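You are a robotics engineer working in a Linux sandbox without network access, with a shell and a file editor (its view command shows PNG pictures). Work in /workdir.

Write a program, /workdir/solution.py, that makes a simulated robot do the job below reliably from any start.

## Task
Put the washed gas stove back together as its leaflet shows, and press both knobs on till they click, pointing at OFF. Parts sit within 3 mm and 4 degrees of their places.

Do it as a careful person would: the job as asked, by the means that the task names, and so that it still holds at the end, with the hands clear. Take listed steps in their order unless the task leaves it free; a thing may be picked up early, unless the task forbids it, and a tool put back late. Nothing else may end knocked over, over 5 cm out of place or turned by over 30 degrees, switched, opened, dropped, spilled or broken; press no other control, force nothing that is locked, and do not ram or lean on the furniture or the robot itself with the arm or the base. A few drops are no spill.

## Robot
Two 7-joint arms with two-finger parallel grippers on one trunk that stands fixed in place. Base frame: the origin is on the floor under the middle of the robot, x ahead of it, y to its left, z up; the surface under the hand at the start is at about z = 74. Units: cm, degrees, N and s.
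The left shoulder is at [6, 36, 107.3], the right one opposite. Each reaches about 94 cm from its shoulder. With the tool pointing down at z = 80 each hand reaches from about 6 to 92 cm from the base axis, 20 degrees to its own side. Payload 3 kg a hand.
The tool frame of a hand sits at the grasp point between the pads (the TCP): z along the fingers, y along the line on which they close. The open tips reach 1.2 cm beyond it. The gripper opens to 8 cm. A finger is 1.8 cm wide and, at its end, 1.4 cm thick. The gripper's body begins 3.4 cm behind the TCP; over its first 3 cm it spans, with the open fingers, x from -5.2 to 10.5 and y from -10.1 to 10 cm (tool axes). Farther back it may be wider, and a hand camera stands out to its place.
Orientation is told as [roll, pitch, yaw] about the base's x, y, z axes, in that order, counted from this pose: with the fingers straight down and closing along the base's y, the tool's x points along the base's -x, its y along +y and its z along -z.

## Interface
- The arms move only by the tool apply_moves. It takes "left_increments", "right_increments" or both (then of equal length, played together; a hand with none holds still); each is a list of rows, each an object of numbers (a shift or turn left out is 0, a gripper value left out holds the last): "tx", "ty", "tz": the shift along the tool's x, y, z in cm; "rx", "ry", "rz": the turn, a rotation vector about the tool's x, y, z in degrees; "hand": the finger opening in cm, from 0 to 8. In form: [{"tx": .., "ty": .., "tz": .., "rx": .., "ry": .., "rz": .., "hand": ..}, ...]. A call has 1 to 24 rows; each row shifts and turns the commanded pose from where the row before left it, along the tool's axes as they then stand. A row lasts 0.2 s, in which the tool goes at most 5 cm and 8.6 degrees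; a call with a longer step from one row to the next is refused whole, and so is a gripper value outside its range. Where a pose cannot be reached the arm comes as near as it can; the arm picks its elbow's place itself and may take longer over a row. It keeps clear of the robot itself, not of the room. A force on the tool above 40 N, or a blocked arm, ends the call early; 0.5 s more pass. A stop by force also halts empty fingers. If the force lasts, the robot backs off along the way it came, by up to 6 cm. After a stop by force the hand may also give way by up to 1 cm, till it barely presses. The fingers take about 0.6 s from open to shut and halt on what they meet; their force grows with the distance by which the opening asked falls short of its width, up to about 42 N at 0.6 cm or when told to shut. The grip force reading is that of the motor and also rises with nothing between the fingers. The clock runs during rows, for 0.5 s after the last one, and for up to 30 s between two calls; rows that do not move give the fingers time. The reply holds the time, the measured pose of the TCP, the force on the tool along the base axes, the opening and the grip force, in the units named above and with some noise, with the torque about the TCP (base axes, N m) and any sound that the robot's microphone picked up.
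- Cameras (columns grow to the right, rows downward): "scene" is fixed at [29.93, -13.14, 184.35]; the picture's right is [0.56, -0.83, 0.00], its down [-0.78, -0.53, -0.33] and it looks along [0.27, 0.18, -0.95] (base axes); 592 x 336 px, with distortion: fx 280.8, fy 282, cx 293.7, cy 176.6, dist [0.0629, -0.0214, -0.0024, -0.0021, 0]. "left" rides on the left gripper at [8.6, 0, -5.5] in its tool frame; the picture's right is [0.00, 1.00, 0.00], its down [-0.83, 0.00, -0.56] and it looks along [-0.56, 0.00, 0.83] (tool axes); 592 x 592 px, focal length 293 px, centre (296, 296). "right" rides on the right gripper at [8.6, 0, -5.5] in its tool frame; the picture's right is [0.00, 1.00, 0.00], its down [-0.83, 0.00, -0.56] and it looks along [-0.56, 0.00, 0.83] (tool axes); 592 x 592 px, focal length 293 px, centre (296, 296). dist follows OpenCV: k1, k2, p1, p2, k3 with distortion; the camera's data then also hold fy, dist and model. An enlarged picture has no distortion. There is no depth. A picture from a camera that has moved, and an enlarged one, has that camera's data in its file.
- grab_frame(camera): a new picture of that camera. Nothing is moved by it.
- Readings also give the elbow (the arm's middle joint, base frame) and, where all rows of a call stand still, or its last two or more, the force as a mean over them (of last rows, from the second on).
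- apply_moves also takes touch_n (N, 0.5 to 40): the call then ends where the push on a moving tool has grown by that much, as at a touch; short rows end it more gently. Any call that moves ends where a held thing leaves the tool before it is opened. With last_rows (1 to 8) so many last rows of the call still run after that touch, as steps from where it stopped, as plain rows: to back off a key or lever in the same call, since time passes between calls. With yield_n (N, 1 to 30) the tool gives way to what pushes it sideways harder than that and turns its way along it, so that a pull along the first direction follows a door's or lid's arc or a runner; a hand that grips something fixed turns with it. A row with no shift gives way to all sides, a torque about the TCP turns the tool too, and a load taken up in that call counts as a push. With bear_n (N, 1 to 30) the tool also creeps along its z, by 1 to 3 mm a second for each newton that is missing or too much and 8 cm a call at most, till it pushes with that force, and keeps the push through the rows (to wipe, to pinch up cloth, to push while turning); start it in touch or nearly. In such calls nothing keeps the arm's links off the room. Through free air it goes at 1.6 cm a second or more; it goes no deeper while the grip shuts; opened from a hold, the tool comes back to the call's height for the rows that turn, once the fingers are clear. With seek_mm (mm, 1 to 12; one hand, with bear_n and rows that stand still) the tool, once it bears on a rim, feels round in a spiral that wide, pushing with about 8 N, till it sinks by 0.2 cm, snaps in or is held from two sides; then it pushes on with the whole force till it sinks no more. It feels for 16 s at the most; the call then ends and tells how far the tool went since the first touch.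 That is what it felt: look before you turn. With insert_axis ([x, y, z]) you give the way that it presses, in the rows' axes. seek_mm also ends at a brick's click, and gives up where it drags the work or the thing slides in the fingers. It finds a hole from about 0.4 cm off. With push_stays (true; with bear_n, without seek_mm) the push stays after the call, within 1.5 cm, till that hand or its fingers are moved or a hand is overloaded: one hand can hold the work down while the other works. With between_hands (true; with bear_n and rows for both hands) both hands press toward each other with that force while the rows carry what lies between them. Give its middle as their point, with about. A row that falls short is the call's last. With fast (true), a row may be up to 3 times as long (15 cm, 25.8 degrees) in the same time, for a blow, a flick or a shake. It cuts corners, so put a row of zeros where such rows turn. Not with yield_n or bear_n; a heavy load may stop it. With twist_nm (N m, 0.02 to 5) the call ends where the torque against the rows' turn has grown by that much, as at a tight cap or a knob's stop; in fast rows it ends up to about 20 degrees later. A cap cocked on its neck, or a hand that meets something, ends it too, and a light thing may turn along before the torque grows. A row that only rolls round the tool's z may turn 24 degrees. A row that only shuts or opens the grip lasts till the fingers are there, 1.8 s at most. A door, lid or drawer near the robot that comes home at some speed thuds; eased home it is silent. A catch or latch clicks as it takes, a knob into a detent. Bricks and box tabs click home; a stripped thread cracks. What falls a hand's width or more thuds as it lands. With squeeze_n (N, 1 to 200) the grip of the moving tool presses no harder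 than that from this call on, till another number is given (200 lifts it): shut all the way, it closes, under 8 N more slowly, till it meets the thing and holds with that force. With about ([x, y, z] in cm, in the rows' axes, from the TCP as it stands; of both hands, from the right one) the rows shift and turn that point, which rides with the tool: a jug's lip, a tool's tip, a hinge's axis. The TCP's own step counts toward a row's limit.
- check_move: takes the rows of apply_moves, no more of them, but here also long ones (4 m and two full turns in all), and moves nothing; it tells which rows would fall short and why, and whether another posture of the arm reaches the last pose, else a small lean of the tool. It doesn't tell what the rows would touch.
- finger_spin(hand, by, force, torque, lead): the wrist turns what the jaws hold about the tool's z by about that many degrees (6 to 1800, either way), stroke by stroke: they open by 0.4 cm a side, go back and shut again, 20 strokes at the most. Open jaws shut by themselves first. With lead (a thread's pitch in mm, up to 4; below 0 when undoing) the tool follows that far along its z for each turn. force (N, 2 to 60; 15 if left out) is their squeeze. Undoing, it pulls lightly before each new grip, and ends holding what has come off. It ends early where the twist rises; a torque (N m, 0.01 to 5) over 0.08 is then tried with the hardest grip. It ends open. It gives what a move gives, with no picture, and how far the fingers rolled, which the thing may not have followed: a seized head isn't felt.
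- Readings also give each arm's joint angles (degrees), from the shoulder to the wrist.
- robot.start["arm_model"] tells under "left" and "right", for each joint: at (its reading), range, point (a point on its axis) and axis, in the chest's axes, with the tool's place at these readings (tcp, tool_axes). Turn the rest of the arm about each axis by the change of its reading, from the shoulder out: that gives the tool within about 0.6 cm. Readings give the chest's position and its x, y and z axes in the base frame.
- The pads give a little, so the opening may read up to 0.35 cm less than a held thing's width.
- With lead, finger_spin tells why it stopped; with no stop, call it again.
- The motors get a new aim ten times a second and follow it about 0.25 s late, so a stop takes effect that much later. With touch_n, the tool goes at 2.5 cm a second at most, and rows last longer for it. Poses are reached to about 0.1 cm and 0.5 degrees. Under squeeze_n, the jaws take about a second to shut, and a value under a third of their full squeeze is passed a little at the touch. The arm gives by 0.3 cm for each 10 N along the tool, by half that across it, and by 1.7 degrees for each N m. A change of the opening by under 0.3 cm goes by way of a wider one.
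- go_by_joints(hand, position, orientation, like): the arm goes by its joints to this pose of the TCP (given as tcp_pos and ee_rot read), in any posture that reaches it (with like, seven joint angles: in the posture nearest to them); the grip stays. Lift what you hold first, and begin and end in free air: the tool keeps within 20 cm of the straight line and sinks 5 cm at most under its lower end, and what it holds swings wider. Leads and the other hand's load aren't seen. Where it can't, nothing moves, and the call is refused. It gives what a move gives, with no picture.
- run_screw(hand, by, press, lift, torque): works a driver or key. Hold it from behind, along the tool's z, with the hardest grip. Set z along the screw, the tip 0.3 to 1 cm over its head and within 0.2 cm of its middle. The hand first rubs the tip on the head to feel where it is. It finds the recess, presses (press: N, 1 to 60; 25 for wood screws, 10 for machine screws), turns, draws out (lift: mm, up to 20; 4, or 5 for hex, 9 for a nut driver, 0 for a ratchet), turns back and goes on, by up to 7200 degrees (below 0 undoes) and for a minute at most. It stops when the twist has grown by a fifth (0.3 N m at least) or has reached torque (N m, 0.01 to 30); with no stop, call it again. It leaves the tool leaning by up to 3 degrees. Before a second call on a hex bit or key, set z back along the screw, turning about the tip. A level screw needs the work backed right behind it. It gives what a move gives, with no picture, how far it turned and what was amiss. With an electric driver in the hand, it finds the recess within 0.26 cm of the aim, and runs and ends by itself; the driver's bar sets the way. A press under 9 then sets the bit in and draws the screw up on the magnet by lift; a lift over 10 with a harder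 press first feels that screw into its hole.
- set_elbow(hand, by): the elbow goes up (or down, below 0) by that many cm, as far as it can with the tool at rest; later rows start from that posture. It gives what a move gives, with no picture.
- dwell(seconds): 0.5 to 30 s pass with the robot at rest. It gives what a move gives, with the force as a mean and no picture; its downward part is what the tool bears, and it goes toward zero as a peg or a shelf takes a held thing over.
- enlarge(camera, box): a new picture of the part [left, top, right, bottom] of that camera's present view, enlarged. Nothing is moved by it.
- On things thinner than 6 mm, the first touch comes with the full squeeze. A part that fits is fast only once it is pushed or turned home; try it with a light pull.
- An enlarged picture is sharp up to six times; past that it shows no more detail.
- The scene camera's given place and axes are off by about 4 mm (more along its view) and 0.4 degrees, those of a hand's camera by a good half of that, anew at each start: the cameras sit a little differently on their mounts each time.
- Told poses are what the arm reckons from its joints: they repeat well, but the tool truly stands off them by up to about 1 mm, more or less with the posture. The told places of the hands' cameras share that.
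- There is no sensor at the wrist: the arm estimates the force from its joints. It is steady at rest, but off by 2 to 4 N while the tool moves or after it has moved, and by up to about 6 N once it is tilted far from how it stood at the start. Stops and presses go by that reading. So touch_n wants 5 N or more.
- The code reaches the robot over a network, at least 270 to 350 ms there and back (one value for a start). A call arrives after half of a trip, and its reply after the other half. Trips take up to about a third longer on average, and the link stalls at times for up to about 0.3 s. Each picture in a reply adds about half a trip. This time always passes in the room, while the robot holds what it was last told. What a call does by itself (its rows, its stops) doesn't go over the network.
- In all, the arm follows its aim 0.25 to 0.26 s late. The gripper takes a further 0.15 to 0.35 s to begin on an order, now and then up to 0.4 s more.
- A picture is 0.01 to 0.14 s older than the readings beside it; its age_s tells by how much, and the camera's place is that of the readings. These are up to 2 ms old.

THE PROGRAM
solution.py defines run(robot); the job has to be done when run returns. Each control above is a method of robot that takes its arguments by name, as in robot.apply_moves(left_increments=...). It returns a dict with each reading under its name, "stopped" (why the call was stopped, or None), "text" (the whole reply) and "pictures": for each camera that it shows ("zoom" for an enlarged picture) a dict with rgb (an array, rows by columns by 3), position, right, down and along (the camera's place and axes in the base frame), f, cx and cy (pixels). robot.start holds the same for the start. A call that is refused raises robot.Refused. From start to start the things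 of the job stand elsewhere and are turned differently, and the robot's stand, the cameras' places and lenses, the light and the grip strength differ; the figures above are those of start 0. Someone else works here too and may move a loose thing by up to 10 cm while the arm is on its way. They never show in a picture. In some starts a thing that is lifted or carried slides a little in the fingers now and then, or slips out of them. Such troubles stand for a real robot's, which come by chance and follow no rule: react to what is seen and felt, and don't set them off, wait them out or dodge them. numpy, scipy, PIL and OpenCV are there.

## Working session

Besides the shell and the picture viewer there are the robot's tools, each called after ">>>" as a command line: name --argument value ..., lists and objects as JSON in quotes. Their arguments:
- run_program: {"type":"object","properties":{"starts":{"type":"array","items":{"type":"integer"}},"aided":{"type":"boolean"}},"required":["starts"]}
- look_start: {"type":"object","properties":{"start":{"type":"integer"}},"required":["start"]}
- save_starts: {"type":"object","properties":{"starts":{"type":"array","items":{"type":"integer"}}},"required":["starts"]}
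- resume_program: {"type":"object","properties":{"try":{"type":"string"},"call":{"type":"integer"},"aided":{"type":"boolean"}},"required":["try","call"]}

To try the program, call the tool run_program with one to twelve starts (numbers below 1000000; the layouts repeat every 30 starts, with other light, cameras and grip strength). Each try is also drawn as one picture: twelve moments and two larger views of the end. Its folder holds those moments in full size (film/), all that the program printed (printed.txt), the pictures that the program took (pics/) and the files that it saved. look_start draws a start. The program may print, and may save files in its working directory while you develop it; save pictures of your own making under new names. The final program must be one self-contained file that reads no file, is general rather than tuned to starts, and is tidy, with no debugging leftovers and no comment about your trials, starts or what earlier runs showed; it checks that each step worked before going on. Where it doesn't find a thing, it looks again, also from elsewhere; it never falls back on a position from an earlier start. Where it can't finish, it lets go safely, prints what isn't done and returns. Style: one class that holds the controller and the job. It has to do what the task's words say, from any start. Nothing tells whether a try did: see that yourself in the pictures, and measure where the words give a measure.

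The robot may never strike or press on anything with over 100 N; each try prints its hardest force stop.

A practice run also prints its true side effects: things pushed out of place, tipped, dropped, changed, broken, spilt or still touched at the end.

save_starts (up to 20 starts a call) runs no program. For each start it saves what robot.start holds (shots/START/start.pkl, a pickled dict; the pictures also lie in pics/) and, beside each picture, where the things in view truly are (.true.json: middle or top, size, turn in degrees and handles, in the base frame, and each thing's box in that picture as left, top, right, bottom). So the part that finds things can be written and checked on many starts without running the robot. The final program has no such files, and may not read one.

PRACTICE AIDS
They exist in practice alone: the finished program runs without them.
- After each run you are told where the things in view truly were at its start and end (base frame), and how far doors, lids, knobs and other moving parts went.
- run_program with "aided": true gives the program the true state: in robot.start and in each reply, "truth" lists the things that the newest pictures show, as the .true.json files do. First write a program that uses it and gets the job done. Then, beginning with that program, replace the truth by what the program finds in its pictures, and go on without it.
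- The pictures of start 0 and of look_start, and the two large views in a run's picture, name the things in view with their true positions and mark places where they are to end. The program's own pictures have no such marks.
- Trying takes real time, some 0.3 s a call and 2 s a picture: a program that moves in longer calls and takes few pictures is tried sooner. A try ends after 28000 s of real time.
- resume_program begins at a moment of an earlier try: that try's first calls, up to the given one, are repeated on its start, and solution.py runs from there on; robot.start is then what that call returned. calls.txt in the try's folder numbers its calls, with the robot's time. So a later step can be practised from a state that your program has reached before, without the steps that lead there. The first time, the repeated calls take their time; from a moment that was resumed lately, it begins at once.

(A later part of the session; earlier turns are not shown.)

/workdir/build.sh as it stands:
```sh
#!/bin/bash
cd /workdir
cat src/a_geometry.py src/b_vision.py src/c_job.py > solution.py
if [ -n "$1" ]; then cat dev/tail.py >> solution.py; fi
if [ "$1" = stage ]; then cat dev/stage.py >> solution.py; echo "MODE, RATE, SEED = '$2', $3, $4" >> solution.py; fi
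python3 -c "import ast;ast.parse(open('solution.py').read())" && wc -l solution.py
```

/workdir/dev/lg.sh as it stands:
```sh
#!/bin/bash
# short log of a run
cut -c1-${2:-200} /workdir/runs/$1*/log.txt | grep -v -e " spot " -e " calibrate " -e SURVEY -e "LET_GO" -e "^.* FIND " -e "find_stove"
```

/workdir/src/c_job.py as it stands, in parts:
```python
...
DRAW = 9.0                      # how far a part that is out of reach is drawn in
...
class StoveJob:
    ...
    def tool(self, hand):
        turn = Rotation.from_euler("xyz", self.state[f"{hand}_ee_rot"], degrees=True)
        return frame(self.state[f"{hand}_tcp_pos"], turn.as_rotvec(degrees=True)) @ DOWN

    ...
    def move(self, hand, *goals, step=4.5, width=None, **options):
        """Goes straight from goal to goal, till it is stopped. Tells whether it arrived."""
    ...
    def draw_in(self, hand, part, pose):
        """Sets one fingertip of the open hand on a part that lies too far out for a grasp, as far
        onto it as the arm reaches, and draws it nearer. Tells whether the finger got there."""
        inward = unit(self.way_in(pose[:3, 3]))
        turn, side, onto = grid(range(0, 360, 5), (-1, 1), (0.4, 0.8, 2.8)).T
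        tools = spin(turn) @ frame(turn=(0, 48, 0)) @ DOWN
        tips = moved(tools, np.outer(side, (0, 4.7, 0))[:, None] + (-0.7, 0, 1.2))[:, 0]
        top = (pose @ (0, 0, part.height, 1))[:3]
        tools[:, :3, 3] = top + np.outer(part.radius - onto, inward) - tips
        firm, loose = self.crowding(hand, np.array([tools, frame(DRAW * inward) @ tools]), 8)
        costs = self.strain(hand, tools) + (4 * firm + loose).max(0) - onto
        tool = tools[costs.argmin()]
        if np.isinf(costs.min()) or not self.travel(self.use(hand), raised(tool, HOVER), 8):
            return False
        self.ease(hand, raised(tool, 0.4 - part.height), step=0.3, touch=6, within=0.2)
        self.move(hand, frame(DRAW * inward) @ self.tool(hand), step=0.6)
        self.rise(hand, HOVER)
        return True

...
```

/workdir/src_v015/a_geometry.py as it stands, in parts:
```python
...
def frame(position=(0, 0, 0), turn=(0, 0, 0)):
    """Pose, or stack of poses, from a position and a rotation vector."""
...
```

View /workdir/runs/016_start62/film.png

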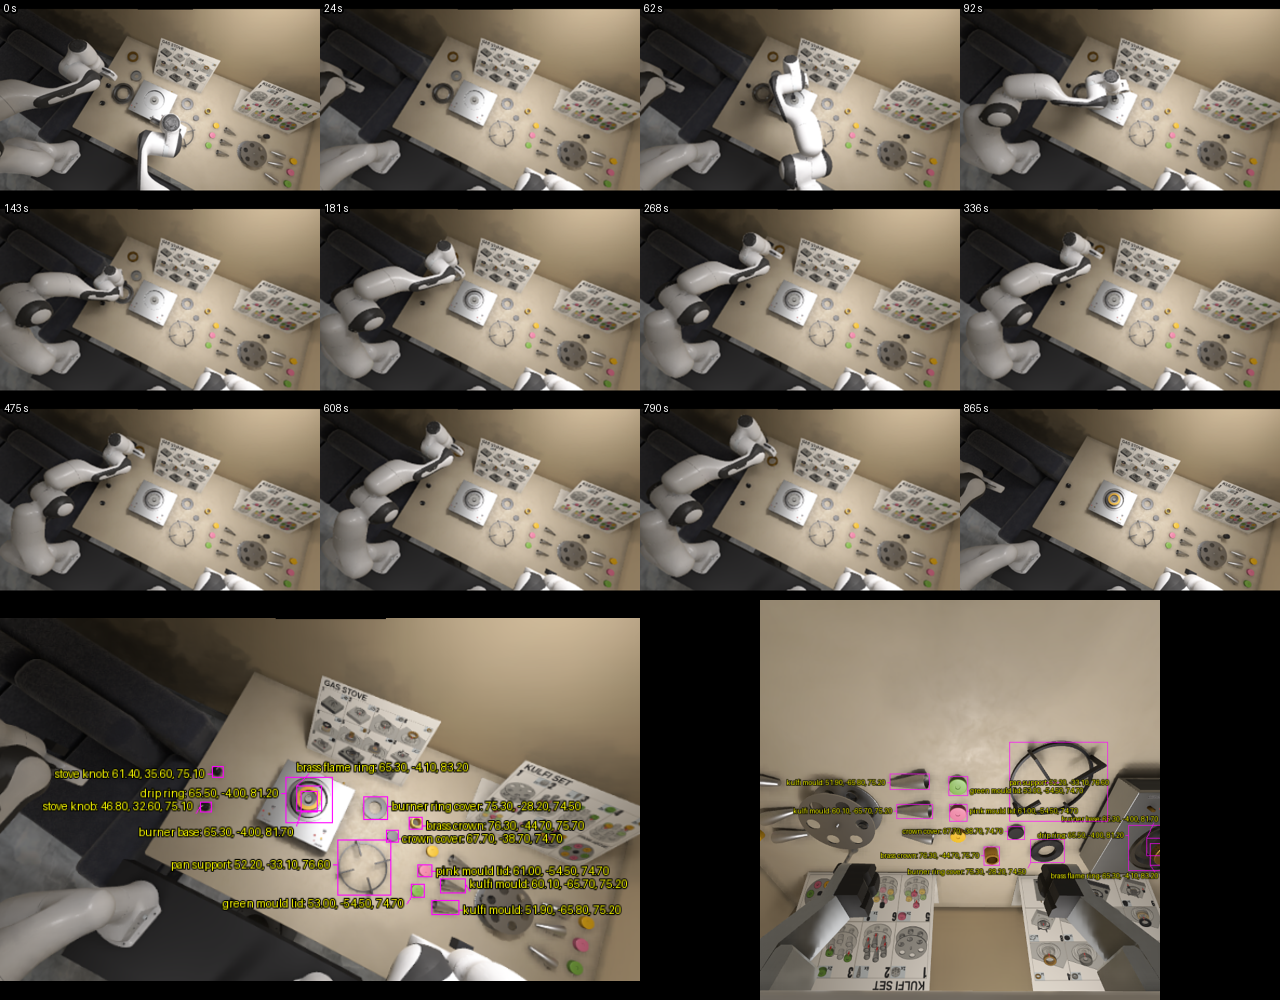

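```bash
cd /workdir && python3 - <<'E'
p='src/c_job.py'; s=open(p).read()
s=s.replace('''        self.move(hand, frame(DRAW * inward) @ self.tool(hand), step=0.6)
''','''        self.move(hand, frame(DRAW * inward) @ self.tool(hand), step=0.6, bear_n=7,
                  insert_axis=(-tool[2, :3]).tolist())
''')
open(p,'w').write(s)
E
./build.sh dev && python3 dev/mkresume.py 014_start62 2 2 92.74 29.65
```

```text
1555 solution.py
```

>>> resume_program --try "014_start62" --call 90 --aided true

```text
start 62: the program ran to its end; ended at 386 s after 49 calls; force stops 0; side effects: none; picture: runs/017_start62/film.png
truly, at the start (base frame, cm): drip ring middle [60.6, 21.7, 75.0], turned -91.0 degrees; burner base middle [78.6, 19.1, 75.1], turned -124.0 degrees; brass flame ring middle [92.8, 29.7, 74.9], turned 92.0 degrees; burner ring cover middle [75.3, -28.2, 74.5], turned -87.0 degrees; brass crown middle [76.3, -44.7, 75.7], turned -86.0 degrees; crown cover middle [67.7, -38.7, 74.7], turned -42.0 degrees; pan support middle [52.2, -33.1, 76.6], turned 175.0 degrees; stove knob middle [46.8, 32.6, 75.1], turned 61.0 degrees; stove knob middle [61.4, 35.6, 75.1], turned -116.0 degrees; gas stove middle [64.6, -4.0, 78.6], turned -90.0 degrees; green mould lid middle [53.0, -54.5, 74.7], turned -90.0 degrees; pink mould lid middle [61.0, -54.5, 74.7], turned -90.0 degrees
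truly, at the end (base frame, cm): drip ring middle [65.5, -4.0, 81.2], turned -106.0 degrees; burner base middle [65.3, -4.0, 81.7], turned -122.0 degrees; brass flame ring middle [65.3, -4.1, 83.2], turned 59.0 degrees; burner ring cover middle [75.3, -28.2, 74.5], turned -87.0 degrees; brass crown middle [76.3, -44.7, 75.7], turned -86.0 degrees; crown cover middle [67.7, -38.7, 74.7], turned -42.0 degrees; pan support middle [52.2, -33.1, 76.6], turned 175.0 degrees; stove knob middle [46.8, 32.6, 75.1], turned 61.0 degrees; stove knob middle [61.4, 35.6, 75.1], turned -116.0 degrees; green mould lid middle [53.0, -54.5, 74.7], turned -90.0 degrees; kulfi mould middle [51.9, -65.8, 75.2], turned 164.0 degrees; pink mould lid middle [61.0, -54.5, 74.7], turned -90.0 degrees; kulfi mould middle [60.1, -65.7, 75.2], turned 161.0 degrees
```

```bash
cd /workdir && ./dev/lg.sh 017_start62 260 | grep -v -e spot_fallen -e inspect | head -80
```

```text
[10 270s] LOOK_FOR flame ring [92.74 29.65 73.9 ] => (100.54 27.43 73.97 h0.0 l0.1)  cpu 13
[10 270s] PLAN flame ring (100.54 27.43 73.97 h0.0 l0.1) => [None None]  cpu 0
[10 270s] PLAN flame ring (100.54 27.43 73.97 h0.0 l0.1) => [None None]  cpu 0
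[14 289s]   ! apply_moves stopped in row 16 (left hand): the force on the tool changed by as much as was asked; the commanded pose now l heard None [] [94.02, 31.87, 77.26] [2.3, 0.2, 1.3] w 8.0
[15 290s]   ! apply_moves stopped in row 5 (left hand): the force on the tool changed by as much as was asked; the commanded pose now li heard None [] [94.05, 31.96, 77.26] [1.8, -0.2, 1.1] w 8.0
[17 297s] DRAW_IN left flame ring => True  cpu 0
[17 297s] BRING flame ring (0.00 0.00 8.30 h0.0 l0.0) => [left [[96.06 27.83 73.97]]]  cpu 14
[29 337s] LOOK_FOR flame ring [96.06 27.83 73.97] => (91.80 28.21 73.93 h-0.0 l0.2)  cpu 13
[29 337s] PLAN flame ring (91.80 28.21 73.93 h-0.0 l0.2) => [left (-1.90 -3.29 2.18 h-30.0 l24.0)]  cpu 0
[31 343s]    fit 36 take flame ring [10] (91.80 28.21 73.93 h-0.0 l0.2) -> (91.79 28.23 73.93 h-0.0 l0.2) q0.84 TRUE [91.9, 28.2, 74.9] h-178 l0 foot 74.0
[34 350s] TAKE left flame ring => (0.91 3.82 2.09 h-29.9 l23.9)  cpu 0
[35 352s] PICK left flame ring => (0.91 3.82 2.09 h-29.9 l23.9) tool (89.89 24.94 79.68 h-29.9 l23.9) w 1.59 J [4, 70, 5, 55, 9, 34, -32] cpu 0
[37 357s]    fit 37 in_hand flame ring [11] (65.20 -3.97 85.62 h-29.8 l0.0) -> (65.23 -4.27 85.61 h-32.4 l0.2) q0.79 TRUE [65.3, -4.3, 86.6] h149 l0 foot 85.7
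[37 357s]    held (65.23 -4.27 85.61 h-29.8 l0.2) TRUE [65.3, -4.3, 86.6] h149 l0 foot 85.7 change (0.18 -0.24 -0.02 h-0.0 l0.2)
[39 360s]    fit 38 in_hand flame ring [12] (65.26 -4.08 85.63 h-30.2 l0.0) -> (65.25 -4.09 85.63 h-30.3 l0.0) q0.81 TRUE [65.3, -4.1, 86.6] h149 l0 foot 85.7
[39 360s]    held (65.25 -4.09 85.63 h-30.2 l0.0) TRUE [65.3, -4.1, 86.6] h149 l0 foot 85.7 change (-0.01 -0.01 -0.00 h0.0 l0.1)
[39 360s] LINE_UP left flame ring => [(0.67 3.69 2.21 h-29.9 l23.8) [0.0 (65.27 -4.04 82.16 h-29.9 l0.0) 0.0]] tool (61.91 -5.68 87.93 h-60.1 l23.8) w 1.59 J [21, 34, 16, 110, 7, 16, -34] cpu 1
[41 367s] LOWER left flame ring => True tool (61.93 -5.76 84.53 h-60.1 l23.8) w 1.59 J [22, 38, 16, 109, 7, 13, -34] cpu 0
[43 371s] PUT left flame ring => [65.27 -4.17 82.23]  cpu 1
[43 371s] BRING flame ring (0.00 0.00 8.30 h0.0 l0.0) => [left [[65.27 -4.17 82.23] [91.8  28.21 73.93]]]  cpu 14
[47 378s]    fit 39 check flame ring [13, 14] (65.27 -4.04 82.16 h0.1 l0.0) -> (65.26 -4.18 82.22 h0.1 l0.2) q0.91 TRUE [65.3, -4.1, 83.2] h149 l0 foot 82.3
[47 378s] CHECK left flame ring => (-0.01 -0.14 8.36 h-0.0 l0.2)  cpu 1
[47 378s] FIT_PART flame ring (0.00 0.00 8.30 h0.0 l0.0) => False  cpu 28
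[49 386s]   JOINTS left [-3.6, -36.7, -22.6, 146.5, -14.4, 68.7, -16.6] -> [-30.0, -33.6, 0.6, 146.7, 0.2, 67.0, -29.5] [38.03, 54.02, 110.04]
```

```bash
cd /workdir && ./build.sh dev && cat dev/ev.sh
```

```text
1555 solution.py
#!/bin/bash
# events of a run
for d in /workdir/runs/$1*; do echo "== $d"; grep -E "PICK.*None|CHECK.*None|LOOK_FOR.*None|LOWER.*False|LINE_UP.*None|failed|JOINTS|left the tool|heard [^Ns]|blocked|over 40|SURVEY|memory|short" $d/log.txt | grep -v -E "^\[[0-9] |^\[10 " | cut -c1-${2:-190}; done
```

>>> run_program --starts '[70,71,72,73,74,75]' --aided true

```text
start 70: the program ran to its end; ended at 738 s after 271 calls; force stops 0; side effects: none; picture: runs/018_start70/film.png
truly, at the start (base frame, cm): drip ring middle [62.9, 25.7, 75.0], turned -90.0 degrees; burner base middle [82.0, 24.0, 75.1], turned -129.0 degrees; brass flame ring middle [88.7, 37.6, 74.9], turned -102.0 degrees; burner ring cover middle [77.9, -25.9, 74.5], turned -141.0 degrees; brass crown middle [71.0, -39.8, 75.7], turned 87.0 degrees; crown cover middle [81.7, -41.5, 74.7], turned -153.0 degrees; pan support middle [55.4, -27.6, 76.6], turned -81.0 degrees; stove knob middle [48.1, 21.1, 75.1], turned -141.0 degrees; stove knob middle [62.9, 45.3, 75.1], turned 142.0 degrees; gas stove middle [69.6, 1.0, 78.6], turned -90.0 degrees
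truly, at the end (base frame, cm): drip ring middle [70.5, 1.0, 81.2], turned -106.0 degrees; burner base middle [70.2, 0.9, 81.7], turned -113.0 degrees; brass flame ring middle [70.3, 1.0, 83.2], turned -83.0 degrees; burner ring cover middle [70.3, 1.0, 84.1], turned -128.0 degrees; crown cover middle [70.3, 1.0, 84.8], turned -123.0 degrees; pan support middle [70.3, 0.9, 84.1], turned -90.0 degrees; stove knob middle [59.1, 11.6, 82.8], turned -90.0 degrees; stove knob middle [59.1, -9.6, 82.8], turned -89.0 degrees; kulfi mould middle [56.9, -60.8, 75.2], turned 164.0 degrees; green mould lid middle [58.0, -49.5, 74.7], turned -90.0 degrees; kulfi mould middle [65.1, -60.7, 75.2], turned 161.0 degrees
The stove is together, and both knobs are on at OFF.

start 71: the program ran to its end; ended at 819 s after 297 calls; force stops 0; side effects: none; picture: runs/018_start71/film.png
truly, at the start (base frame, cm): drip ring middle [44.9, 33.7, 75.0], turned 100.0 degrees; burner base middle [67.2, 27.8, 75.1], turned 159.0 degrees; brass flame ring middle [92.2, 41.5, 74.9], turned -42.0 degrees; burner ring cover middle [89.4, -32.1, 74.5], turned 99.0 degrees; brass crown middle [80.5, -20.4, 75.7], turned 50.0 degrees; crown cover middle [77.0, -38.6, 74.7], turned 116.0 degrees; pan support middle [51.8, -23.3, 76.6], turned -8.0 degrees; stove knob middle [61.2, 40.1, 75.1], turned -126.0 degrees; stove knob middle [73.6, 37.6, 75.1], turned 17.0 degrees; gas stove middle [64.6, 6.0, 78.6], turned -90.0 degrees
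truly, at the end (base frame, cm): drip ring middle [65.4, 6.0, 81.2], turned 99.0 degrees; burner base middle [65.2, 6.0, 81.7], turned 175.0 degrees; brass flame ring middle [65.3, 6.0, 83.2], turned -77.0 degrees; burner ring cover middle [65.4, 6.0, 84.1], turned -170.0 degrees; crown cover middle [65.3, 6.1, 84.8], turned 146.0 degrees; pan support middle [65.4, 6.0, 84.1], turned 0.0 degrees; stove knob middle [54.1, 16.6, 82.8], turned -90.0 degrees; stove knob middle [54.1, -4.6, 82.8], turned -90.0 degrees; kulfi mould middle [51.9, -55.8, 75.2], turned 164.0 degrees; green mould lid middle [53.0, -44.5, 74.7], turned -90.0 degrees; kulfi mould middle [60.1, -55.7, 75.2], turned 161.0 degrees; pink mould lid middle [61.0, -44.5, 74.7], turned -90.0 degrees
The stove is together, and both knobs are on at OFF.

start 72: the program ran to its end; ended at 703 s after 257 calls; force stops 0; side effects: none; picture: runs/018_start72/film.png
truly, at the start (base frame, cm): drip ring middle [55.9, 22.9, 75.0], turned 98.0 degrees; burner base middle [77.5, 25.3, 75.1], turned 172.0 degrees; brass flame ring middle [90.4, 30.4, 74.9], turned 53.0 degrees; burner ring cover middle [71.4, -25.1, 74.5], turned 2.0 degrees; brass crown middle [81.3, -23.8, 75.7], turned -138.0 degrees; crown cover middle [72.1, -42.5, 74.7], turned 8.0 degrees; pan support middle [54.1, -36.0, 76.6], turned 95.0 degrees; stove knob middle [40.3, 34.1, 75.1], turned 133.0 degrees; stove knob middle [56.6, 37.3, 75.1], turned 60.0 degrees; gas stove middle [64.6, -4.0, 78.6], turned -90.0 degrees; pink mould lid middle [61.0, -54.5, 74.7], turned -90.0 degrees; yellow mould lid middle [69.0, -54.5, 74.7], turned -90.0 degrees; green mould lid middle [53.0, -54.5, 74.7], turned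 -90.0 degrees
truly, at the end (base frame, cm): drip ring middle [65.4, -4.0, 81.2], turned 82.0 degrees; burner base middle [65.3, -4.0, 81.7], turned 142.0 degrees; brass flame ring middle [65.3, -4.0, 83.2], turned 37.0 degrees; burner ring cover middle [65.4, -4.0, 84.1], turned 17.0 degrees; brass crown middle [65.2, -4.1, 83.1], turned 146.0 degrees; crown cover middle [65.2, -4.0, 84.8], turned 38.0 degrees; pan support middle [65.4, -3.9, 84.1], turned -180.0 degrees; stove knob middle [54.1, -14.6, 82.8], turned -90.0 degrees; stove knob middle [54.1, 6.6, 82.8], turned -90.0 degrees; green mould lid middle [53.0, -54.5, 74.7], turned -90.0 degrees; kulfi mould middle [51.9, -65.8, 75.2], turned 164.0 degrees; pink mould lid middle [61.0, -54.5, 74.7], turned -90.0 degrees; kulfi mould middle [60.1, -65.7, 75.2], turned 161.0 degrees
The stove is together, and both knobs are on at OFF.

start 73: the program ran to its end; ended at 733 s after 268 calls; force stops 0; side effects: none; picture: runs/018_start73/film.png
truly, at the start (base frame, cm): drip ring middle [56.3, 28.2, 75.0], turned -99.0 degrees; burner base middle [74.4, 25.1, 75.1], turned -71.0 degrees; brass flame ring middle [90.0, 36.8, 74.9], turned 35.0 degrees; burner ring cover middle [66.1, -28.0, 74.5], turned -77.0 degrees; brass crown middle [80.7, -35.7, 75.7], turned -78.0 degrees; crown cover middle [69.6, -42.2, 74.7], turned 139.0 degrees; pan support middle [42.8, -29.6, 76.6], turned 30.0 degrees; stove knob middle [33.6, 29.7, 75.1], turned 173.0 degrees; stove knob middle [38.6, 37.2, 75.1], turned 101.0 degrees; gas stove middle [64.6, 1.0, 78.6], turned -90.0 degrees
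truly, at the end (base frame, cm): drip ring middle [65.3, 1.0, 81.2], turned -114.0 degrees; burner base middle [65.3, 1.0, 81.7], turned -101.0 degrees; burner ring cover middle [65.4, 1.1, 84.1], turned -47.0 degrees; crown cover middle [65.2, 1.1, 84.8], turned 170.0 degrees; pan support middle [65.4, 1.0, 84.1], turned 90.0 degrees; stove knob middle [54.1, -9.6, 82.8], turned -89.0 degrees; stove knob middle [54.1, 11.6, 82.8], turned -90.0 degrees; kulfi mould middle [51.9, -60.8, 75.2], turned 164.0 degrees; green mould lid middle [53.0, -49.5, 74.7], turned -90.0 degrees; kulfi mould middle [60.1, -60.7, 75.2], turned 161.0 degrees; pink mould lid middle [61.0, -49.5, 74.7], turned -90.0 degrees
The stove is together, and both knobs are on at OFF.

start 74: the program ran to its end; ended at 752 s after 265 calls; force stops 0; side effects: none; picture: runs/018_start74/film.png
truly, at the start (base frame, cm): drip ring middle [60.2, 27.1, 75.0], turned -88.0 degrees; burner base middle [79.0, 24.7, 75.1], turned -90.0 degrees; brass flame ring middle [81.0, 36.6, 74.9], turned 100.0 degrees; burner ring cover middle [75.9, -22.5, 74.5], turned -92.0 degrees; brass crown middle [72.6, -35.3, 75.7], turned 141.0 degrees; crown cover middle [61.5, -42.6, 74.7], turned 13.0 degrees; pan support middle [39.2, -28.1, 76.6], turned 127.0 degrees; stove knob middle [46.4, 27.4, 75.1], turned -125.0 degrees; stove knob middle [71.2, 41.2, 75.1], turned 69.0 degrees; gas stove middle [64.6, 1.0, 78.6], turned -90.0 degrees; yellow mould lid middle [69.0, -49.5, 74.7], turned -90.0 degrees; pink mould lid middle [61.0, -49.5, 74.7], turned -90.0 degrees; stove leaflet middle [95.9, -1.2, 87.3], turned -87.0 degrees; green mould lid middle [53.0, -49.5, 74.7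], turned -90.0 degrees
truly, at the end (base frame, cm): drip ring middle [65.2, 0.9, 81.2], turned -103.0 degrees; burner base middle [65.3, 1.0, 81.7], turned -90.0 degrees; brass flame ring middle [65.3, 1.0, 83.2], turned 70.0 degrees; burner ring cover middle [65.4, 1.0, 84.1], turned -77.0 degrees; crown cover middle [65.3, 1.1, 84.8], turned 43.0 degrees; pan support middle [65.4, 1.0, 84.1], turned -180.0 degrees; stove knob middle [54.1, 11.6, 82.8], turned -90.0 degrees; stove knob middle [54.1, -9.6, 82.8], turned -90.0 degrees; kulfi mould middle [51.9, -60.8, 75.2], turned 164.0 degrees; green mould lid middle [53.0, -49.5, 74.7], turned -90.0 degrees; kulfi mould middle [60.1, -60.7, 75.2], turned 161.0 degrees; pink mould lid middle [61.0, -49.5, 74.7], turned -90.0 degrees
The stove is together, and both knobs are on at OFF.

start 75: the program ran to its end; ended at 644 s after 246 calls; force stops 0; side effects: none; picture: runs/018_start75/film.png
truly, at the start (base frame, cm): drip ring middle [52.0, 16.6, 75.0], turned -178.0 degrees; burner base middle [73.1, 20.2, 75.1], turned -175.0 degrees; brass flame ring middle [90.5, 25.5, 74.9], turned -110.0 degrees; burner ring cover middle [78.0, -34.4, 74.5], turned -86.0 degrees; brass crown middle [79.9, -51.7, 75.7], turned -165.0 degrees; crown cover middle [54.0, -52.5, 74.7], turned -119.0 degrees; pan support middle [57.7, -36.2, 76.6], turned -91.0 degrees; stove knob middle [63.8, 29.7, 75.1], turned 164.0 degrees; stove knob middle [73.3, 34.1, 75.1], turned -51.0 degrees; gas stove middle [69.6, -9.0, 78.6], turned -90.0 degrees; green mould lid middle [58.0, -59.5, 74.7], turned -90.0 degrees
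truly, at the end (base frame, cm): drip ring middle [70.2, -9.0, 81.2], turned 168.0 degrees; burner base middle [70.3, -9.0, 81.7], turned 158.0 degrees; brass flame ring middle [70.3, -9.0, 83.2], turned -156.0 degrees; burner ring cover middle [70.4, -9.0, 84.1], turned -70.0 degrees; brass crown middle [70.3, -9.0, 83.1], turned -120.0 degrees; crown cover middle [70.3, -8.9, 84.8], turned -89.0 degrees; pan support middle [70.3, -9.0, 84.1], turned -90.0 degrees; stove knob middle [59.1, 1.6, 82.8], turned -90.0 degrees; stove knob middle [59.1, -19.6, 82.8], turned -89.0 degrees; green mould lid middle [58.0, -59.5, 74.7], turned -90.0 degrees; kulfi mould middle [56.9, -70.8, 75.2], turned 164.0 degrees
The stove is together, and both knobs are on at OFF.
```

```bash
cd /workdir && ./dev/ev.sh 018 170; grep -h "CHECK" runs/018_*/log.txt | cut -c1-90 | awk '{print}' | grep -e knob -e crown | head -40
```

```text
== /workdir/runs/018_start70
[14 30s] SURVEY right 58 => None  cpu 0
[87 235s]   JOINTS left [-40.8, -33.8, 10.2, 146.1, 5.8, 67.7, -34.8] -> [-30.1, -33.6, 0.6, 146.8, 0.4, 66.8, -29.6] [38.01, 54.03, 109.95]
[93 249s] PICK left flame ring => None tool (85.34 35.86 79.29 h-60.0 l7.8) w 2.76 J [-14, 68, 23, 56, -18, 55, -56] cpu 0
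[189 520s]   JOINTS right [-41.5, -34.7, 10.6, 147.1, 6.6, 67.2, -35.3] -> [-30.1, -33.7, 0.6, 146.8, 0.4, 66.8, -29.7] [37.99, -54.02, 109.98]
[216 603s]   JOINTS right [-16.2, -34.5, -11.7, 146.7, -6.9, 67.4, -23.3] -> [-30.0, -33.7, 0.4, 146.8, 0.5, 66.9, -29.9] [37.98, -54.03, 110.0]
[222 618s]   JOINTS left [-42.6, -34.6, 11.7, 146.8, 7.0, 67.3, -35.9] -> [-30.1, -33.7, 0.7, 146.7, 0.2, 66.9, -29.9] [37.99, 54.04, 110.06]
[265 721s]   JOINTS left [-74.9, -44.0, 38.3, 145.4, 26.9, 73.5, -53.2] -> [-30.3, -33.6, 0.9, 146.7, 0.5, 66.9, -29.6] [38.04, 53.97, 109.99]
[271 738s] memory 345 cpu 100.629990827
== /workdir/runs/018_start71
[14 31s] SURVEY right 58 => None  cpu 0
[117 308s]   ! apply_moves stopped in row 9 (right hand): the held thing left the tool; the commanded pose is now the measured one heard thud [] [85.17, -30.44, 88.38] [-
[117 308s]   travel failed right (68.32 4.29 88.52 h60.0 l16.1) (85.17 -30.44 88.38 h-18.9 l16.2) [0.2, 50.1, 6.4, 74.9, -16.9, 41.4, 34.0] 2.5412604518211196e-06
[117 308s] LINE_UP right ring cover => [(0.41 3.60 1.50 h-30.0 l16.1) None] tool (85.17 -30.44 88.38 h-18.9 l16.2) w 0.00 J [0, 50, 6, 75, -17, 41, 34] cpu 0
[170 460s]   JOINTS right [-42.7, -35.3, 11.7, 147.6, 7.4, 67.1, -35.9] -> [-30.0, -33.8, 0.6, 146.9, 0.4, 66.7, -29.7] [37.99, -54.0, 110.02]
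[255 698s]   ! apply_moves stopped in row 9 (left hand): the held thing left the tool; the commanded pose is now the measured one heard thud [] [66.19, 21.13, 91.25] [0.5
[255 698s]   travel failed left (54.12 -4.66 87.20 h179.9 l0.2) (66.19 21.13 91.25 h-115.2 l0.3) [-14.1, 26.7, 30.0, 110.7, -18.1, 47.3, -89.5] 0.06349063007587663
[255 698s] LINE_UP left knob => [(-0.02 -0.03 2.17 h-180.0 l0.2) None] tool (66.19 21.13 91.25 h-115.2 l0.3) w 0.00 J [-14, 27, 30, 111, -18, 47, -90] cpu 0
[260 710s]   JOINTS left [-45.7, -35.1, 14.4, 146.9, 9.2, 67.4, -37.5] -> [-30.1, -33.7, 0.6, 146.8, 0.6, 66.7, -30.0] [38.03, 54.01, 110.04]
[291 802s]   JOINTS left [-75.3, -44.5, 38.7, 146.0, 27.4, 73.4, -53.8] -> [-30.0, -33.7, 0.5, 146.8, 0.3, 66.8, -29.6] [38.02, 54.01, 110.03]
[297 819s] memory 354 cpu 121.730376335
== /workdir/runs/018_start72
[14 29s] SURVEY right 58 => None  cpu 0
[145 386s]   JOINTS right [-48.4, -34.6, 16.8, 146.2, 10.2, 67.9, -38.5] -> [-29.9, -33.8, 0.5, 146.9, 0.4, 66.7, -29.8] [38.0, -53.97, 110.0]
[194 528s]   JOINTS right [-40.6, -34.3, 10.1, 146.7, 6.1, 67.1, -34.6] -> [-30.5, -33.8, 1.1, 146.9, 0.6, 66.7, -29.8] [37.97, -53.97, 110.0]
[221 602s]   JOINTS left [-70.7, -41.7, 35.3, 145.6, 24.1, 71.9, -50.8] -> [-30.0, -33.7, 0.6, 146.9, 0.4, 66.7, -29.7] [38.0, 54.01, 109.96]
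[230 628s] SURVEY left 36 => None  cpu 0
[252 688s]   JOINTS left [-64.0, -38.9, 29.8, 146.1, 19.7, 70.0, -47.2] -> [-30.1, -33.7, 0.6, 146.8, 0.5, 66.7, -30.0] [38.02, 54.02, 110.0]
[257 703s] memory 345 cpu 91.20633863
== /workdir/runs/018_start73
[14 31s] SURVEY right 58 => None  cpu 0
[48 133s]   JOINTS left [-40.7, -33.8, 10.1, 146.4, 5.9, 67.4, -34.7] -> [-30.1, -33.5, 0.7, 146.6, 0.3, 67.1, -29.7] [38.02, 54.0, 109.99]
[109 286s]   JOINTS left [-14.3, -34.5, -12.9, 146.2, -8.3, 68.1, -21.9] -> [-29.7, -33.7, 0.2, 146.7, 0.2, 67.1, -29.6] [37.97, 54.0, 110.02]
[179 470s]   JOINTS right [-44.7, -34.9, 13.6, 146.3, 8.3, 67.9, -36.9] -> [-30.0, -33.7, 0.6, 146.9, 0.3, 66.8, -29.8] [37.97, -53.99, 109.95]
[212 572s] SURVEY left 36 => None  cpu 0
[233 629s]   JOINTS left [-63.1, -39.0, 29.3, 146.0, 19.0, 70.4, -45.9] -> [-29.9, -33.7, 0.6, 146.8, 0.2, 67.0, -29.7] [37.99, 53.98, 110.02]
[263 718s]   JOINTS right [-145.7, 57.4, 130.1, 143.7, -40.3, 83.5, 7.4] -> [-30.2, -33.5, 0.7, 146.6, 0.5, 67.0, -29.7] [38.05, -54.03, 110.01]
[268 732s] memory 345 cpu 93.897235533
== /workdir/runs/018_start74
[14 31s] SURVEY right 58 => None  cpu 0
[85 236s]   JOINTS left [-48.3, -35.5, 16.7, 146.7, 10.3, 67.9, -38.3] -> [-30.0, -33.7, 0.5, 146.8, 0.2, 66.9, -29.4] [37.99, 54.03, 110.04]
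[109 300s]   JOINTS left [-42.1, -33.7, 11.0, 146.5, 7.0, 67.0, -35.7] -> [-30.2, -33.8, 0.7, 146.9, 0.6, 66.7, -29.9] [38.02, 54.0, 109.99]
[156 431s]   JOINTS right [-42.3, -34.3, 11.4, 146.7, 6.9, 67.3, -35.8] -> [-30.0, -33.7, 0.5, 146.8, 0.3, 66.9, -29.9] [37.97, -54.02, 110.02]
[186 520s] SURVEY left 36 => None  cpu 0
[191 535s] SURVEY right 36 => None  cpu 0
[213 606s]   JOINTS right [-4.8, -37.0, -21.5, 146.7, -13.6, 68.9, -17.2] -> [-29.8, -33.6, 0.4, 146.7, 0.3, 67.0, -29.7] [38.0, -54.0, 110.01]
[259 734s]   JOINTS left [-76.4, -45.7, 39.4, 145.9, 28.3, 74.2, -54.4] -> [-30.0, -33.8, 0.6, 147.0, 0.3, 66.6, -29.5] [38.01, 54.0, 109.95]
[265 752s] memory 345 cpu 107.697439876
== /workdir/runs/018_start75
[14 30s] SURVEY right 58 => None  cpu 0
[110 291s]   JOINTS left [-45.4, -34.9, 14.2, 146.9, 8.7, 67.2, -37.2] -> [-31.0, -33.7, 1.5, 146.9, 0.8, 66.7, -30.2] [38.0, 53.98, 109.94]
[171 449s]   JOINTS right [-42.3, -34.7, 11.5, 147.1, 7.1, 67.1, -35.4] -> [-30.3, -33.8, 0.8, 146.9, 0.5, 66.6, -29.7] [37.99, -54.04, 109.99]
[246 644s] memory 345 cpu 88.609482557
[169 463s] CHECK right crown => (-0.05 0.04 7.52 h0.0 l0.2)  cpu 1
[193 528s] CHECK right crown cover => (-0.03 0.01 10.21 h-0.0 l0.3)  cpu 1
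[239 653s] CHECK left knob => (-11.23 10.61 7.77 h-0.2 l1.4)  cpu 1
[270 731s] CHECK left knob => (-11.22 -10.57 7.79 h1.4 l1.1)  cpu 1
[174 468s] CHECK right crown => (-0.05 -0.03 7.51 h0.0 l0.0)  cpu 1
[198 536s] CHECK right crown cover => (0.03 0.13 10.19 h0.0 l0.5)  cpu 1
[243 664s] CHECK left knob => (-11.26 10.58 7.76 h0.3 l0.1)  cpu 1
[296 812s] CHECK left knob => (-11.20 -10.59 7.75 h-0.1 l0.9)  cpu 1
[149 394s] CHECK right crown => (-0.04 -0.06 7.46 h0.0 l0.4)  cpu 1
[171 457s] CHECK right crown cover => (-0.08 -0.01 10.23 h0.0 l0.1)  cpu 1
[225 611s] CHECK left knob => (-11.21 10.62 7.80 h0.4 l0.8)  cpu 1
[256 696s] CHECK left knob => (-11.23 -10.56 7.83 h0.2 l0.9)  cpu 1
[157 409s] CHECK right crown => (-0.01 0.02 7.53 h0.0 l0.3)  cpu 1
[183 478s] CHECK right crown cover => (-0.07 0.09 10.18 h-0.0 l0.7)  cpu 1
[237 637s] CHECK left knob => (-11.25 10.59 7.74 h0.0 l0.5)  cpu 1
[267 726s] CHECK right knob => (-11.21 -10.62 7.81 h0.6 l1.5)  cpu 1
[160 440s] CHECK right crown => (-0.02 0.02 7.51 h0.0 l0.3)  cpu 1
[181 495s] CHECK right crown cover => (-0.01 0.06 10.22 h0.0 l0.7)  cpu 1
[236 663s] CHECK left knob => (-11.20 10.63 7.77 h0.4 l1.3)  cpu 1
[264 744s] CHECK left knob => (-11.21 -10.59 7.69 h0.5 l1.1)  cpu 1
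[152 393s] CHECK right crown => (0.07 -0.04 7.50 h0.0 l0.1)  cpu 1
[175 457s] CHECK right crown cover => (-0.02 0.06 10.21 h-0.0 l0.4)  cpu 1
[219 575s] CHECK left knob => (-11.16 10.61 7.77 h0.2 l1.3)  cpu 1
[245 637s] CHECK left knob => (-11.23 -10.52 7.85 h1.4 l1.3)  cpu 1
```

View /workdir/runs/018_start71/film.png

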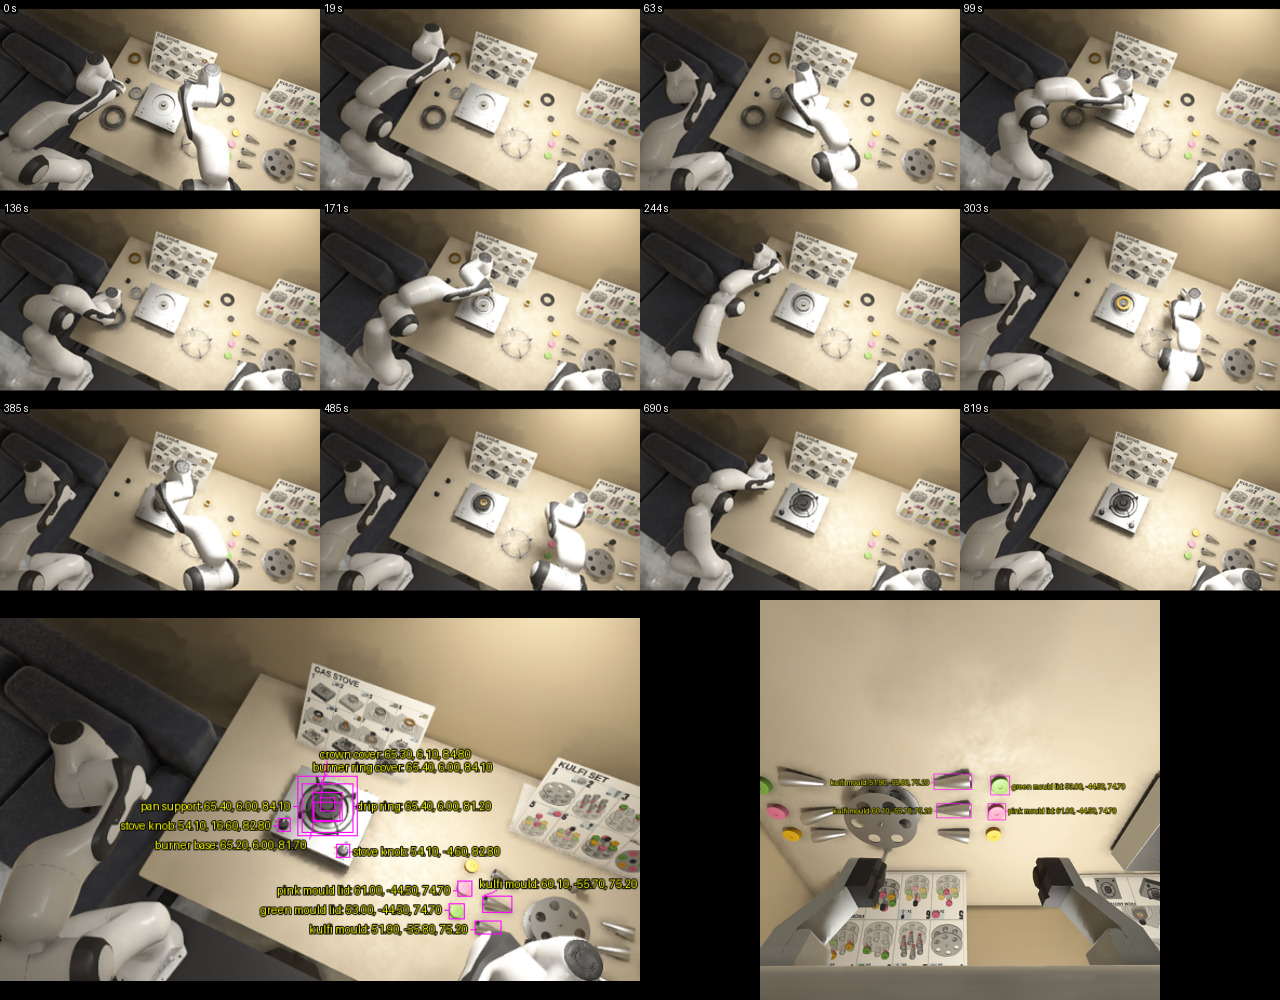

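```bash
cd /workdir && ./dev/lg.sh 018_start73 230 | sed -n '/^\[237/,$p' | grep -v inspect
```

```text
[237 637s]    fit 71 check knob [68, 69] (54.04 11.53 81.54 h-0.1 l0.0) -> (54.03 11.52 81.58 h-0.0 l0.5) q0.79 TRUE [54.1, 11.6, 82.8] h0 l0 foot 81.7
[237 637s] CHECK left knob => (-11.25 10.59 7.74 h0.0 l0.5)  cpu 1
[237 637s] FIT_PART knob (-11.25 10.60 7.70 h0.0 l0.0) => False  cpu 11
[242 656s] LOOK_FOR knob [33.63 29.6  73.84] => (33.56 29.61 73.87 h-99.0 l0.0)  cpu 2
[242 656s] PLAN knob (33.56 29.61 73.87 h-99.0 l0.0) => [right (0.00 0.00 2.15 h165.0 l0.0)]  cpu 0
[246 672s]    fit 78 take knob [72] (33.56 29.61 73.87 h-99.0 l0.0) -> (33.72 29.72 73.87 h-98.5 l0.0) q0.76 TRUE [33.6, 29.7, 75.1] h-97 l0 foot 74.0
[249 679s] TAKE right knob => (0.01 -0.09 2.18 h165.3 l0.4)  cpu 0
[250 682s] PICK right knob => (0.01 -0.09 2.18 h165.3 l0.4) tool (33.66 29.72 79.48 h66.8 l0.3) w 3.03 J [35, 60, 42, 83, -45, 55, 23] cpu 0
[252 687s]    fit 79 in_hand knob [73] (54.07 -9.63 85.15 h-0.4 l0.3) -> (54.32 -9.72 85.25 h0.5 l0.6) q0.73 TRUE [54.2, -9.7, 86.4] h1 l0 foot 85.3
[253 687s]    fit 80 in_hand knob [74] (54.32 -9.72 85.25 h0.5 l0.6) -> (54.38 -9.73 85.30 h-0.2 l1.0) q0.73 TRUE [54.2, -9.7, 86.4] h1 l0 foot 85.3
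[253 687s]    held (54.38 -9.73 85.30 h-0.0 l1.0) TRUE [54.2, -9.7, 86.4] h1 l0 foot 85.3 change (0.32 -0.10 0.15 h0.4 l0.7)
[255 691s]    fit 83 in_hand knob [75] (54.10 -9.57 85.07 h-0.0 l0.0) -> (54.08 -9.56 85.03 h0.5 l0.3) q0.73 TRUE [53.9, -9.6, 86.2] h1 l1 foot 85.0
[256 691s]    fit 84 in_hand knob [76] (54.08 -9.56 85.03 h0.5 l0.3) -> (54.13 -9.57 85.07 h-0.1 l0.0) q0.72 TRUE [53.9, -9.6, 86.2] h1 l1 foot 85.0
[256 691s]    held (54.13 -9.57 85.07 h-0.2 l0.0) TRUE [53.9, -9.6, 86.2] h1 l1 foot 85.0 change (0.03 -0.00 -0.00 h-0.1 l0.1)
[256 691s] LINE_UP right knob => [(0.37 -0.08 2.04 h165.1 l0.8) [0.05 (54.14 -9.58 81.57 h-0.0 l0.0) 0.0]] tool (53.78 -9.54 87.11 h164.9 l0.8) w 3.03 J [-38, 45, 69, 124, -55, 53, -100] cpu 1
[258 698s]   ! apply_moves stopped in row 15 (right hand): the force on the tool changed by as much as was asked; the commanded pose now  heard snap [] [53.96, -9.6, 83.76] [-0.5, 0.3, 0.0] w 3.03
[258 698s] LOWER right knob => True tool (53.96 -9.60 83.76 h165.3 l0.7) w 3.03 J [-34, 48, 64, 123, -59, 50, -99] cpu 0
[260 702s] PUT right knob => [54.32 -9.63 81.72]  cpu 1
[260 702s] BRING knob (-11.25 -10.60 7.70 h0.0 l0.0) => [right [[54.32 -9.63 81.72] [33.56 29.61 73.87]]]  cpu 10
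[263 718s]   JOINTS right [-145.7, 57.4, 130.1, 143.7, -40.3, 83.5, 7.4] -> [-30.2, -33.5, 0.7, 146.6, 0.5, 67.0, -29.7] [38.05, -54.03, 110.01]
[267 726s]    fit 87 check knob [77, 78] (54.14 -9.58 81.57 h-0.0 l0.0) -> (54.18 -9.60 81.68 h0.7 l1.5) q0.81 TRUE [54.1, -9.6, 82.8] h1 l0 foot 81.7
[267 726s] CHECK right knob => (-11.21 -10.62 7.81 h0.6 l1.5)  cpu 1
[267 726s] FIT_PART knob (-11.25 -10.60 7.70 h0.0 l0.0) => False  cpu 11
[268 732s] memory 345 cpu 93.897235533
```

View /workdir/runs/018_start73/film.png

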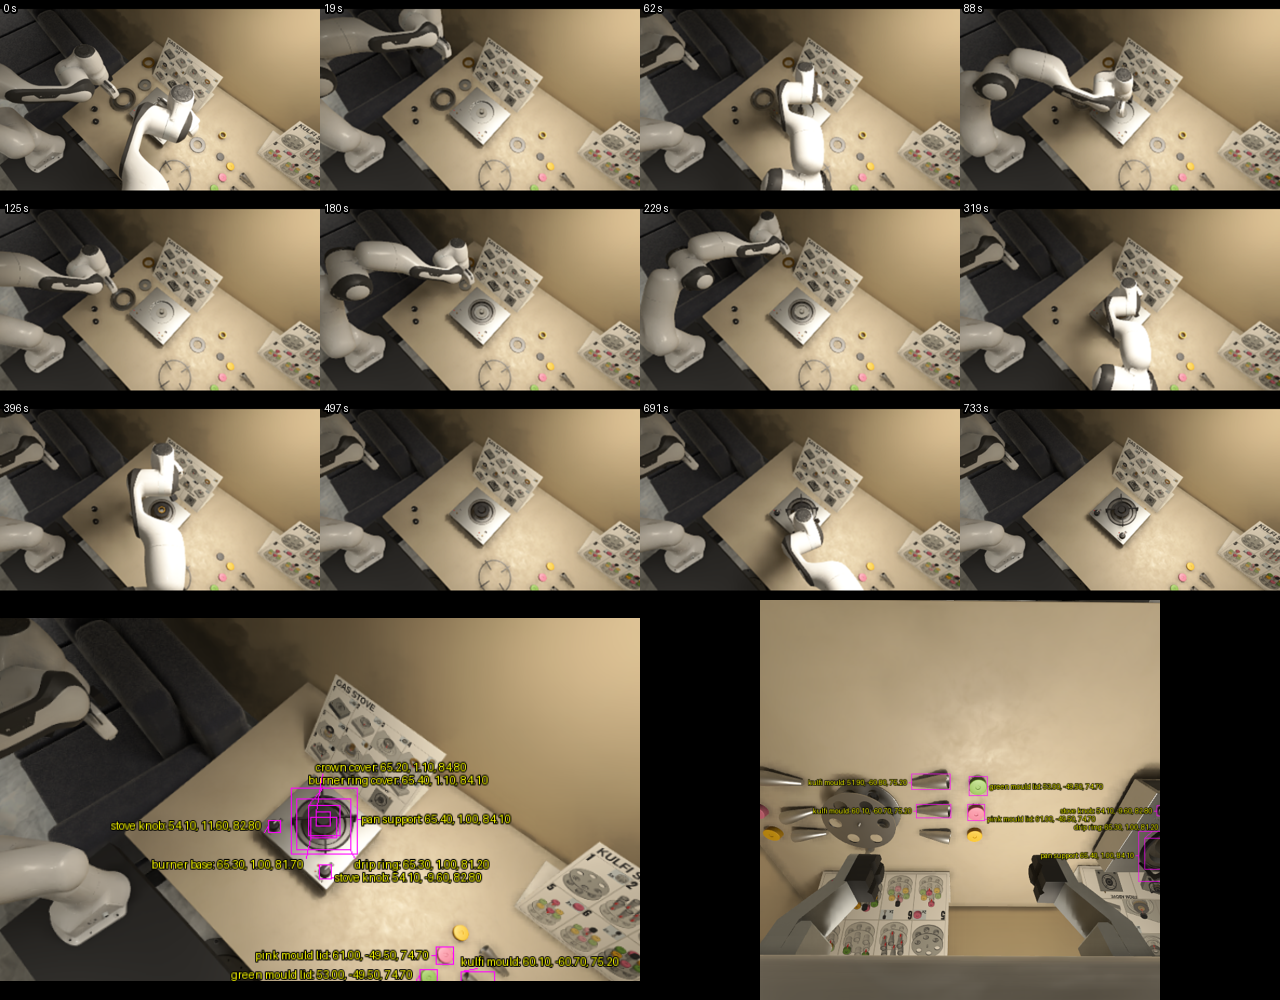

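```bash
cd /workdir && for d in runs/0*_start*; do [ -f $d/log.txt ] || continue; python3 - $d <<'E'
import sys,re
d=sys.argv[1]; L=open(d+'/log.txt').read().split('\n')
for i,l in enumerate(L):
    if 'left the tool' in l:
        nxt=[x for x in L[i:] if re.search(r'(LOOK_FOR|FIND) .*=> [\(\[]',x)]
        miss=0
        for x in L[i:]:
            if re.search(r'LOOK_FOR .*=> None',x): miss+=1
            if re.search(r'(LOOK_FOR|FIND) .*=> [\(\[]',x): break
        print(d[5:], l[:12], 'misses',miss, '|', nxt[0][:120] if nxt else 'NOT FOUND')
E
done; ls runs | wc -l
```

```text
006_start0 [47 138s]    misses 0 | [51 144s] LOOK_FOR drip ring [53.61 36.21 73.9 ] => (53.80 36.46 73.89 h0.0 l0.0)  cpu 4
006_start0 [119 325s]   misses 0 | [129 343s] LOOK_FOR ring cover [ 76.94 -12.36  74.04] => (73.74 1.28 74.00 h-0.0 l0.0)  cpu 3
008_start0 [192 625s]   misses 0 | [200 644s] LOOK_FOR pan support [ 53.73 -14.44  86.85] => (50.45 -22.98 73.79 h83.9 l0.0)  cpu 6
009_start1 [120 321s]   misses 0 | [128 339s] LOOK_FOR ring cover [ 78.77 -21.01  87.  ] => (87.79 -32.09 73.92 h0.0 l0.0)  cpu 2
009_start6 [164 431s]   misses 0 | [168 437s] LOOK_FOR crown cover [ 70.7  -26.81  73.95] => (72.61 -25.76 73.92 h-0.0 l0.0)  cpu 2
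010_start10 [135 362s]   misses 0 | [147 397s] LOOK_FOR crown [ 71.04 -36.58  86.89] => (71.72 -41.28 73.97 h179.5 l0.2)  cpu 13
011_start17 [54 151s]    misses 0 | [68 196s] LOOK_FOR drip ring [58.39 23.28 85.52] => (58.29 23.39 73.94 h0.1 l0.6)  cpu 21
013_start38 [53 150s]    misses 0 | [67 198s] LOOK_FOR drip ring [65.21 27.16 85.45] => (62.17 27.75 73.81 h-1.3 l0.3)  cpu 19
013_start38 [74 218s]    misses 0 | [87 263s] LOOK_FOR drip ring [63.57 24.99 85.35] => (58.24 25.37 73.78 h45.0 l0.1)  cpu 18
013_start38 [115 339s]   misses 0 | [125 373s] LOOK_FOR burner base [84.43 23.92 73.76] => (84.45 23.85 73.82 h0.9 l0.2)  cpu 13
013_start40 [145 404s]   misses 0 | [158 448s] LOOK_FOR crown [70.45 -8.42 86.87] => (70.50 -10.67 81.54 h-179.5 l0.2)  cpu 15
013_start40 [293 847s]   misses 0 | [305 884s] LOOK_FOR knob [61.24 32.84 87.06] => (61.88 39.30 73.97 h-147.8 l1.4)  cpu 16
015_start62 [203 562s]   misses 0 | [214 619s] LOOK_FOR pan support [ 52.31 -33.21  73.94] => (52.17 -33.12 73.92 h84.6 l0.2)  cpu 38
015_start68 [236 625s]   misses 5 | [295 856s] LOOK_FOR knob [50.44 11.08 76.  ] => (49.48 10.42 75.66 h-137.6 l81.5)  cpu 17
015_start69 [54 152s]    misses 0 | [67 199s] LOOK_FOR drip ring [58.87 13.18 85.64] => (62.44 26.47 73.92 h0.1 l0.2)  cpu 17
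015_start69 [213 610s]   misses 0 | [226 672s] LOOK_FOR pan support [ 55.07 -25.37  87.01] => (49.55 -36.24 74.03 h67.9 l0.1)  cpu 34
018_start71 [117 308s]   misses 0 | [129 346s] LOOK_FOR ring cover [ 86.36 -27.04  86.82] => (89.58 -32.09 73.99 h-90.7 l0.4)  cpu 17
018_start71 [255 698s]   misses 0 | [270 748s] LOOK_FOR knob [66.15 21.14 89.08] => (70.80 32.82 74.00 h135.8 l0.7)  cpu 16
65
```

```bash
cd /workdir && ./build.sh && awk 'length>100{print FILENAME": "FNR": "length}' solution.py; python3 -m pyflakes solution.py 2>&1 | head; python3 - <<'E'
import ast,re,collections
s=open('/workdir/solution.py').read(); t=ast.parse(s)
names=[n.name for n in ast.walk(t) if isinstance(n,(ast.FunctionDef,ast.ClassDef))]
for n in t.body:
    if isinstance(n,ast.Assign):
        for x in ast.walk(n.targets[0]):
            if isinstance(x,ast.Name): names.append(x.id)
    if isinstance(n,(ast.Import,ast.ImportFrom)): names+=[a.asname or a.name for a in n.names]
print('used once only:',[n for n in set(names) if len(re.findall(r'\b'+n+r'\b',s))<2])
print('classes',[n.name for n in ast.walk(t) if isinstance(n,ast.ClassDef)])
print([l for l in s.split('\n') if re.search(r'open\(|pickle|truth|debug|TODO|print\(',l)])
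E
timeout 500 python3 dev/mock.py 3 1 0.15 2>&1 | tail -5
```

```text
1480 solution.py
python3.13: No module named pyflakes
used once only: ['__init__']
classes ['StoveJob']
['            print("Giving up:", trouble)', '            print("Not done:", ", ".join(left_over))', '            print("The stove is together, and both knobs are on at OFF.")']
plan knob (60.90 39.10 74.00 h-32.0 l0.0) 1 left (0.00 0.00 2.33 h-90.0 l24.0)
     DROP knob (53.70 -14.21 82.88 h-42.3 l15.0)
plan knob (53.70 -14.21 82.88 h-42.3 l15.0) 1 right (0.00 0.00 2.15 h30.0 l0.0)
The stove is together, and both knobs are on at OFF.
179 368.9999999999876
```

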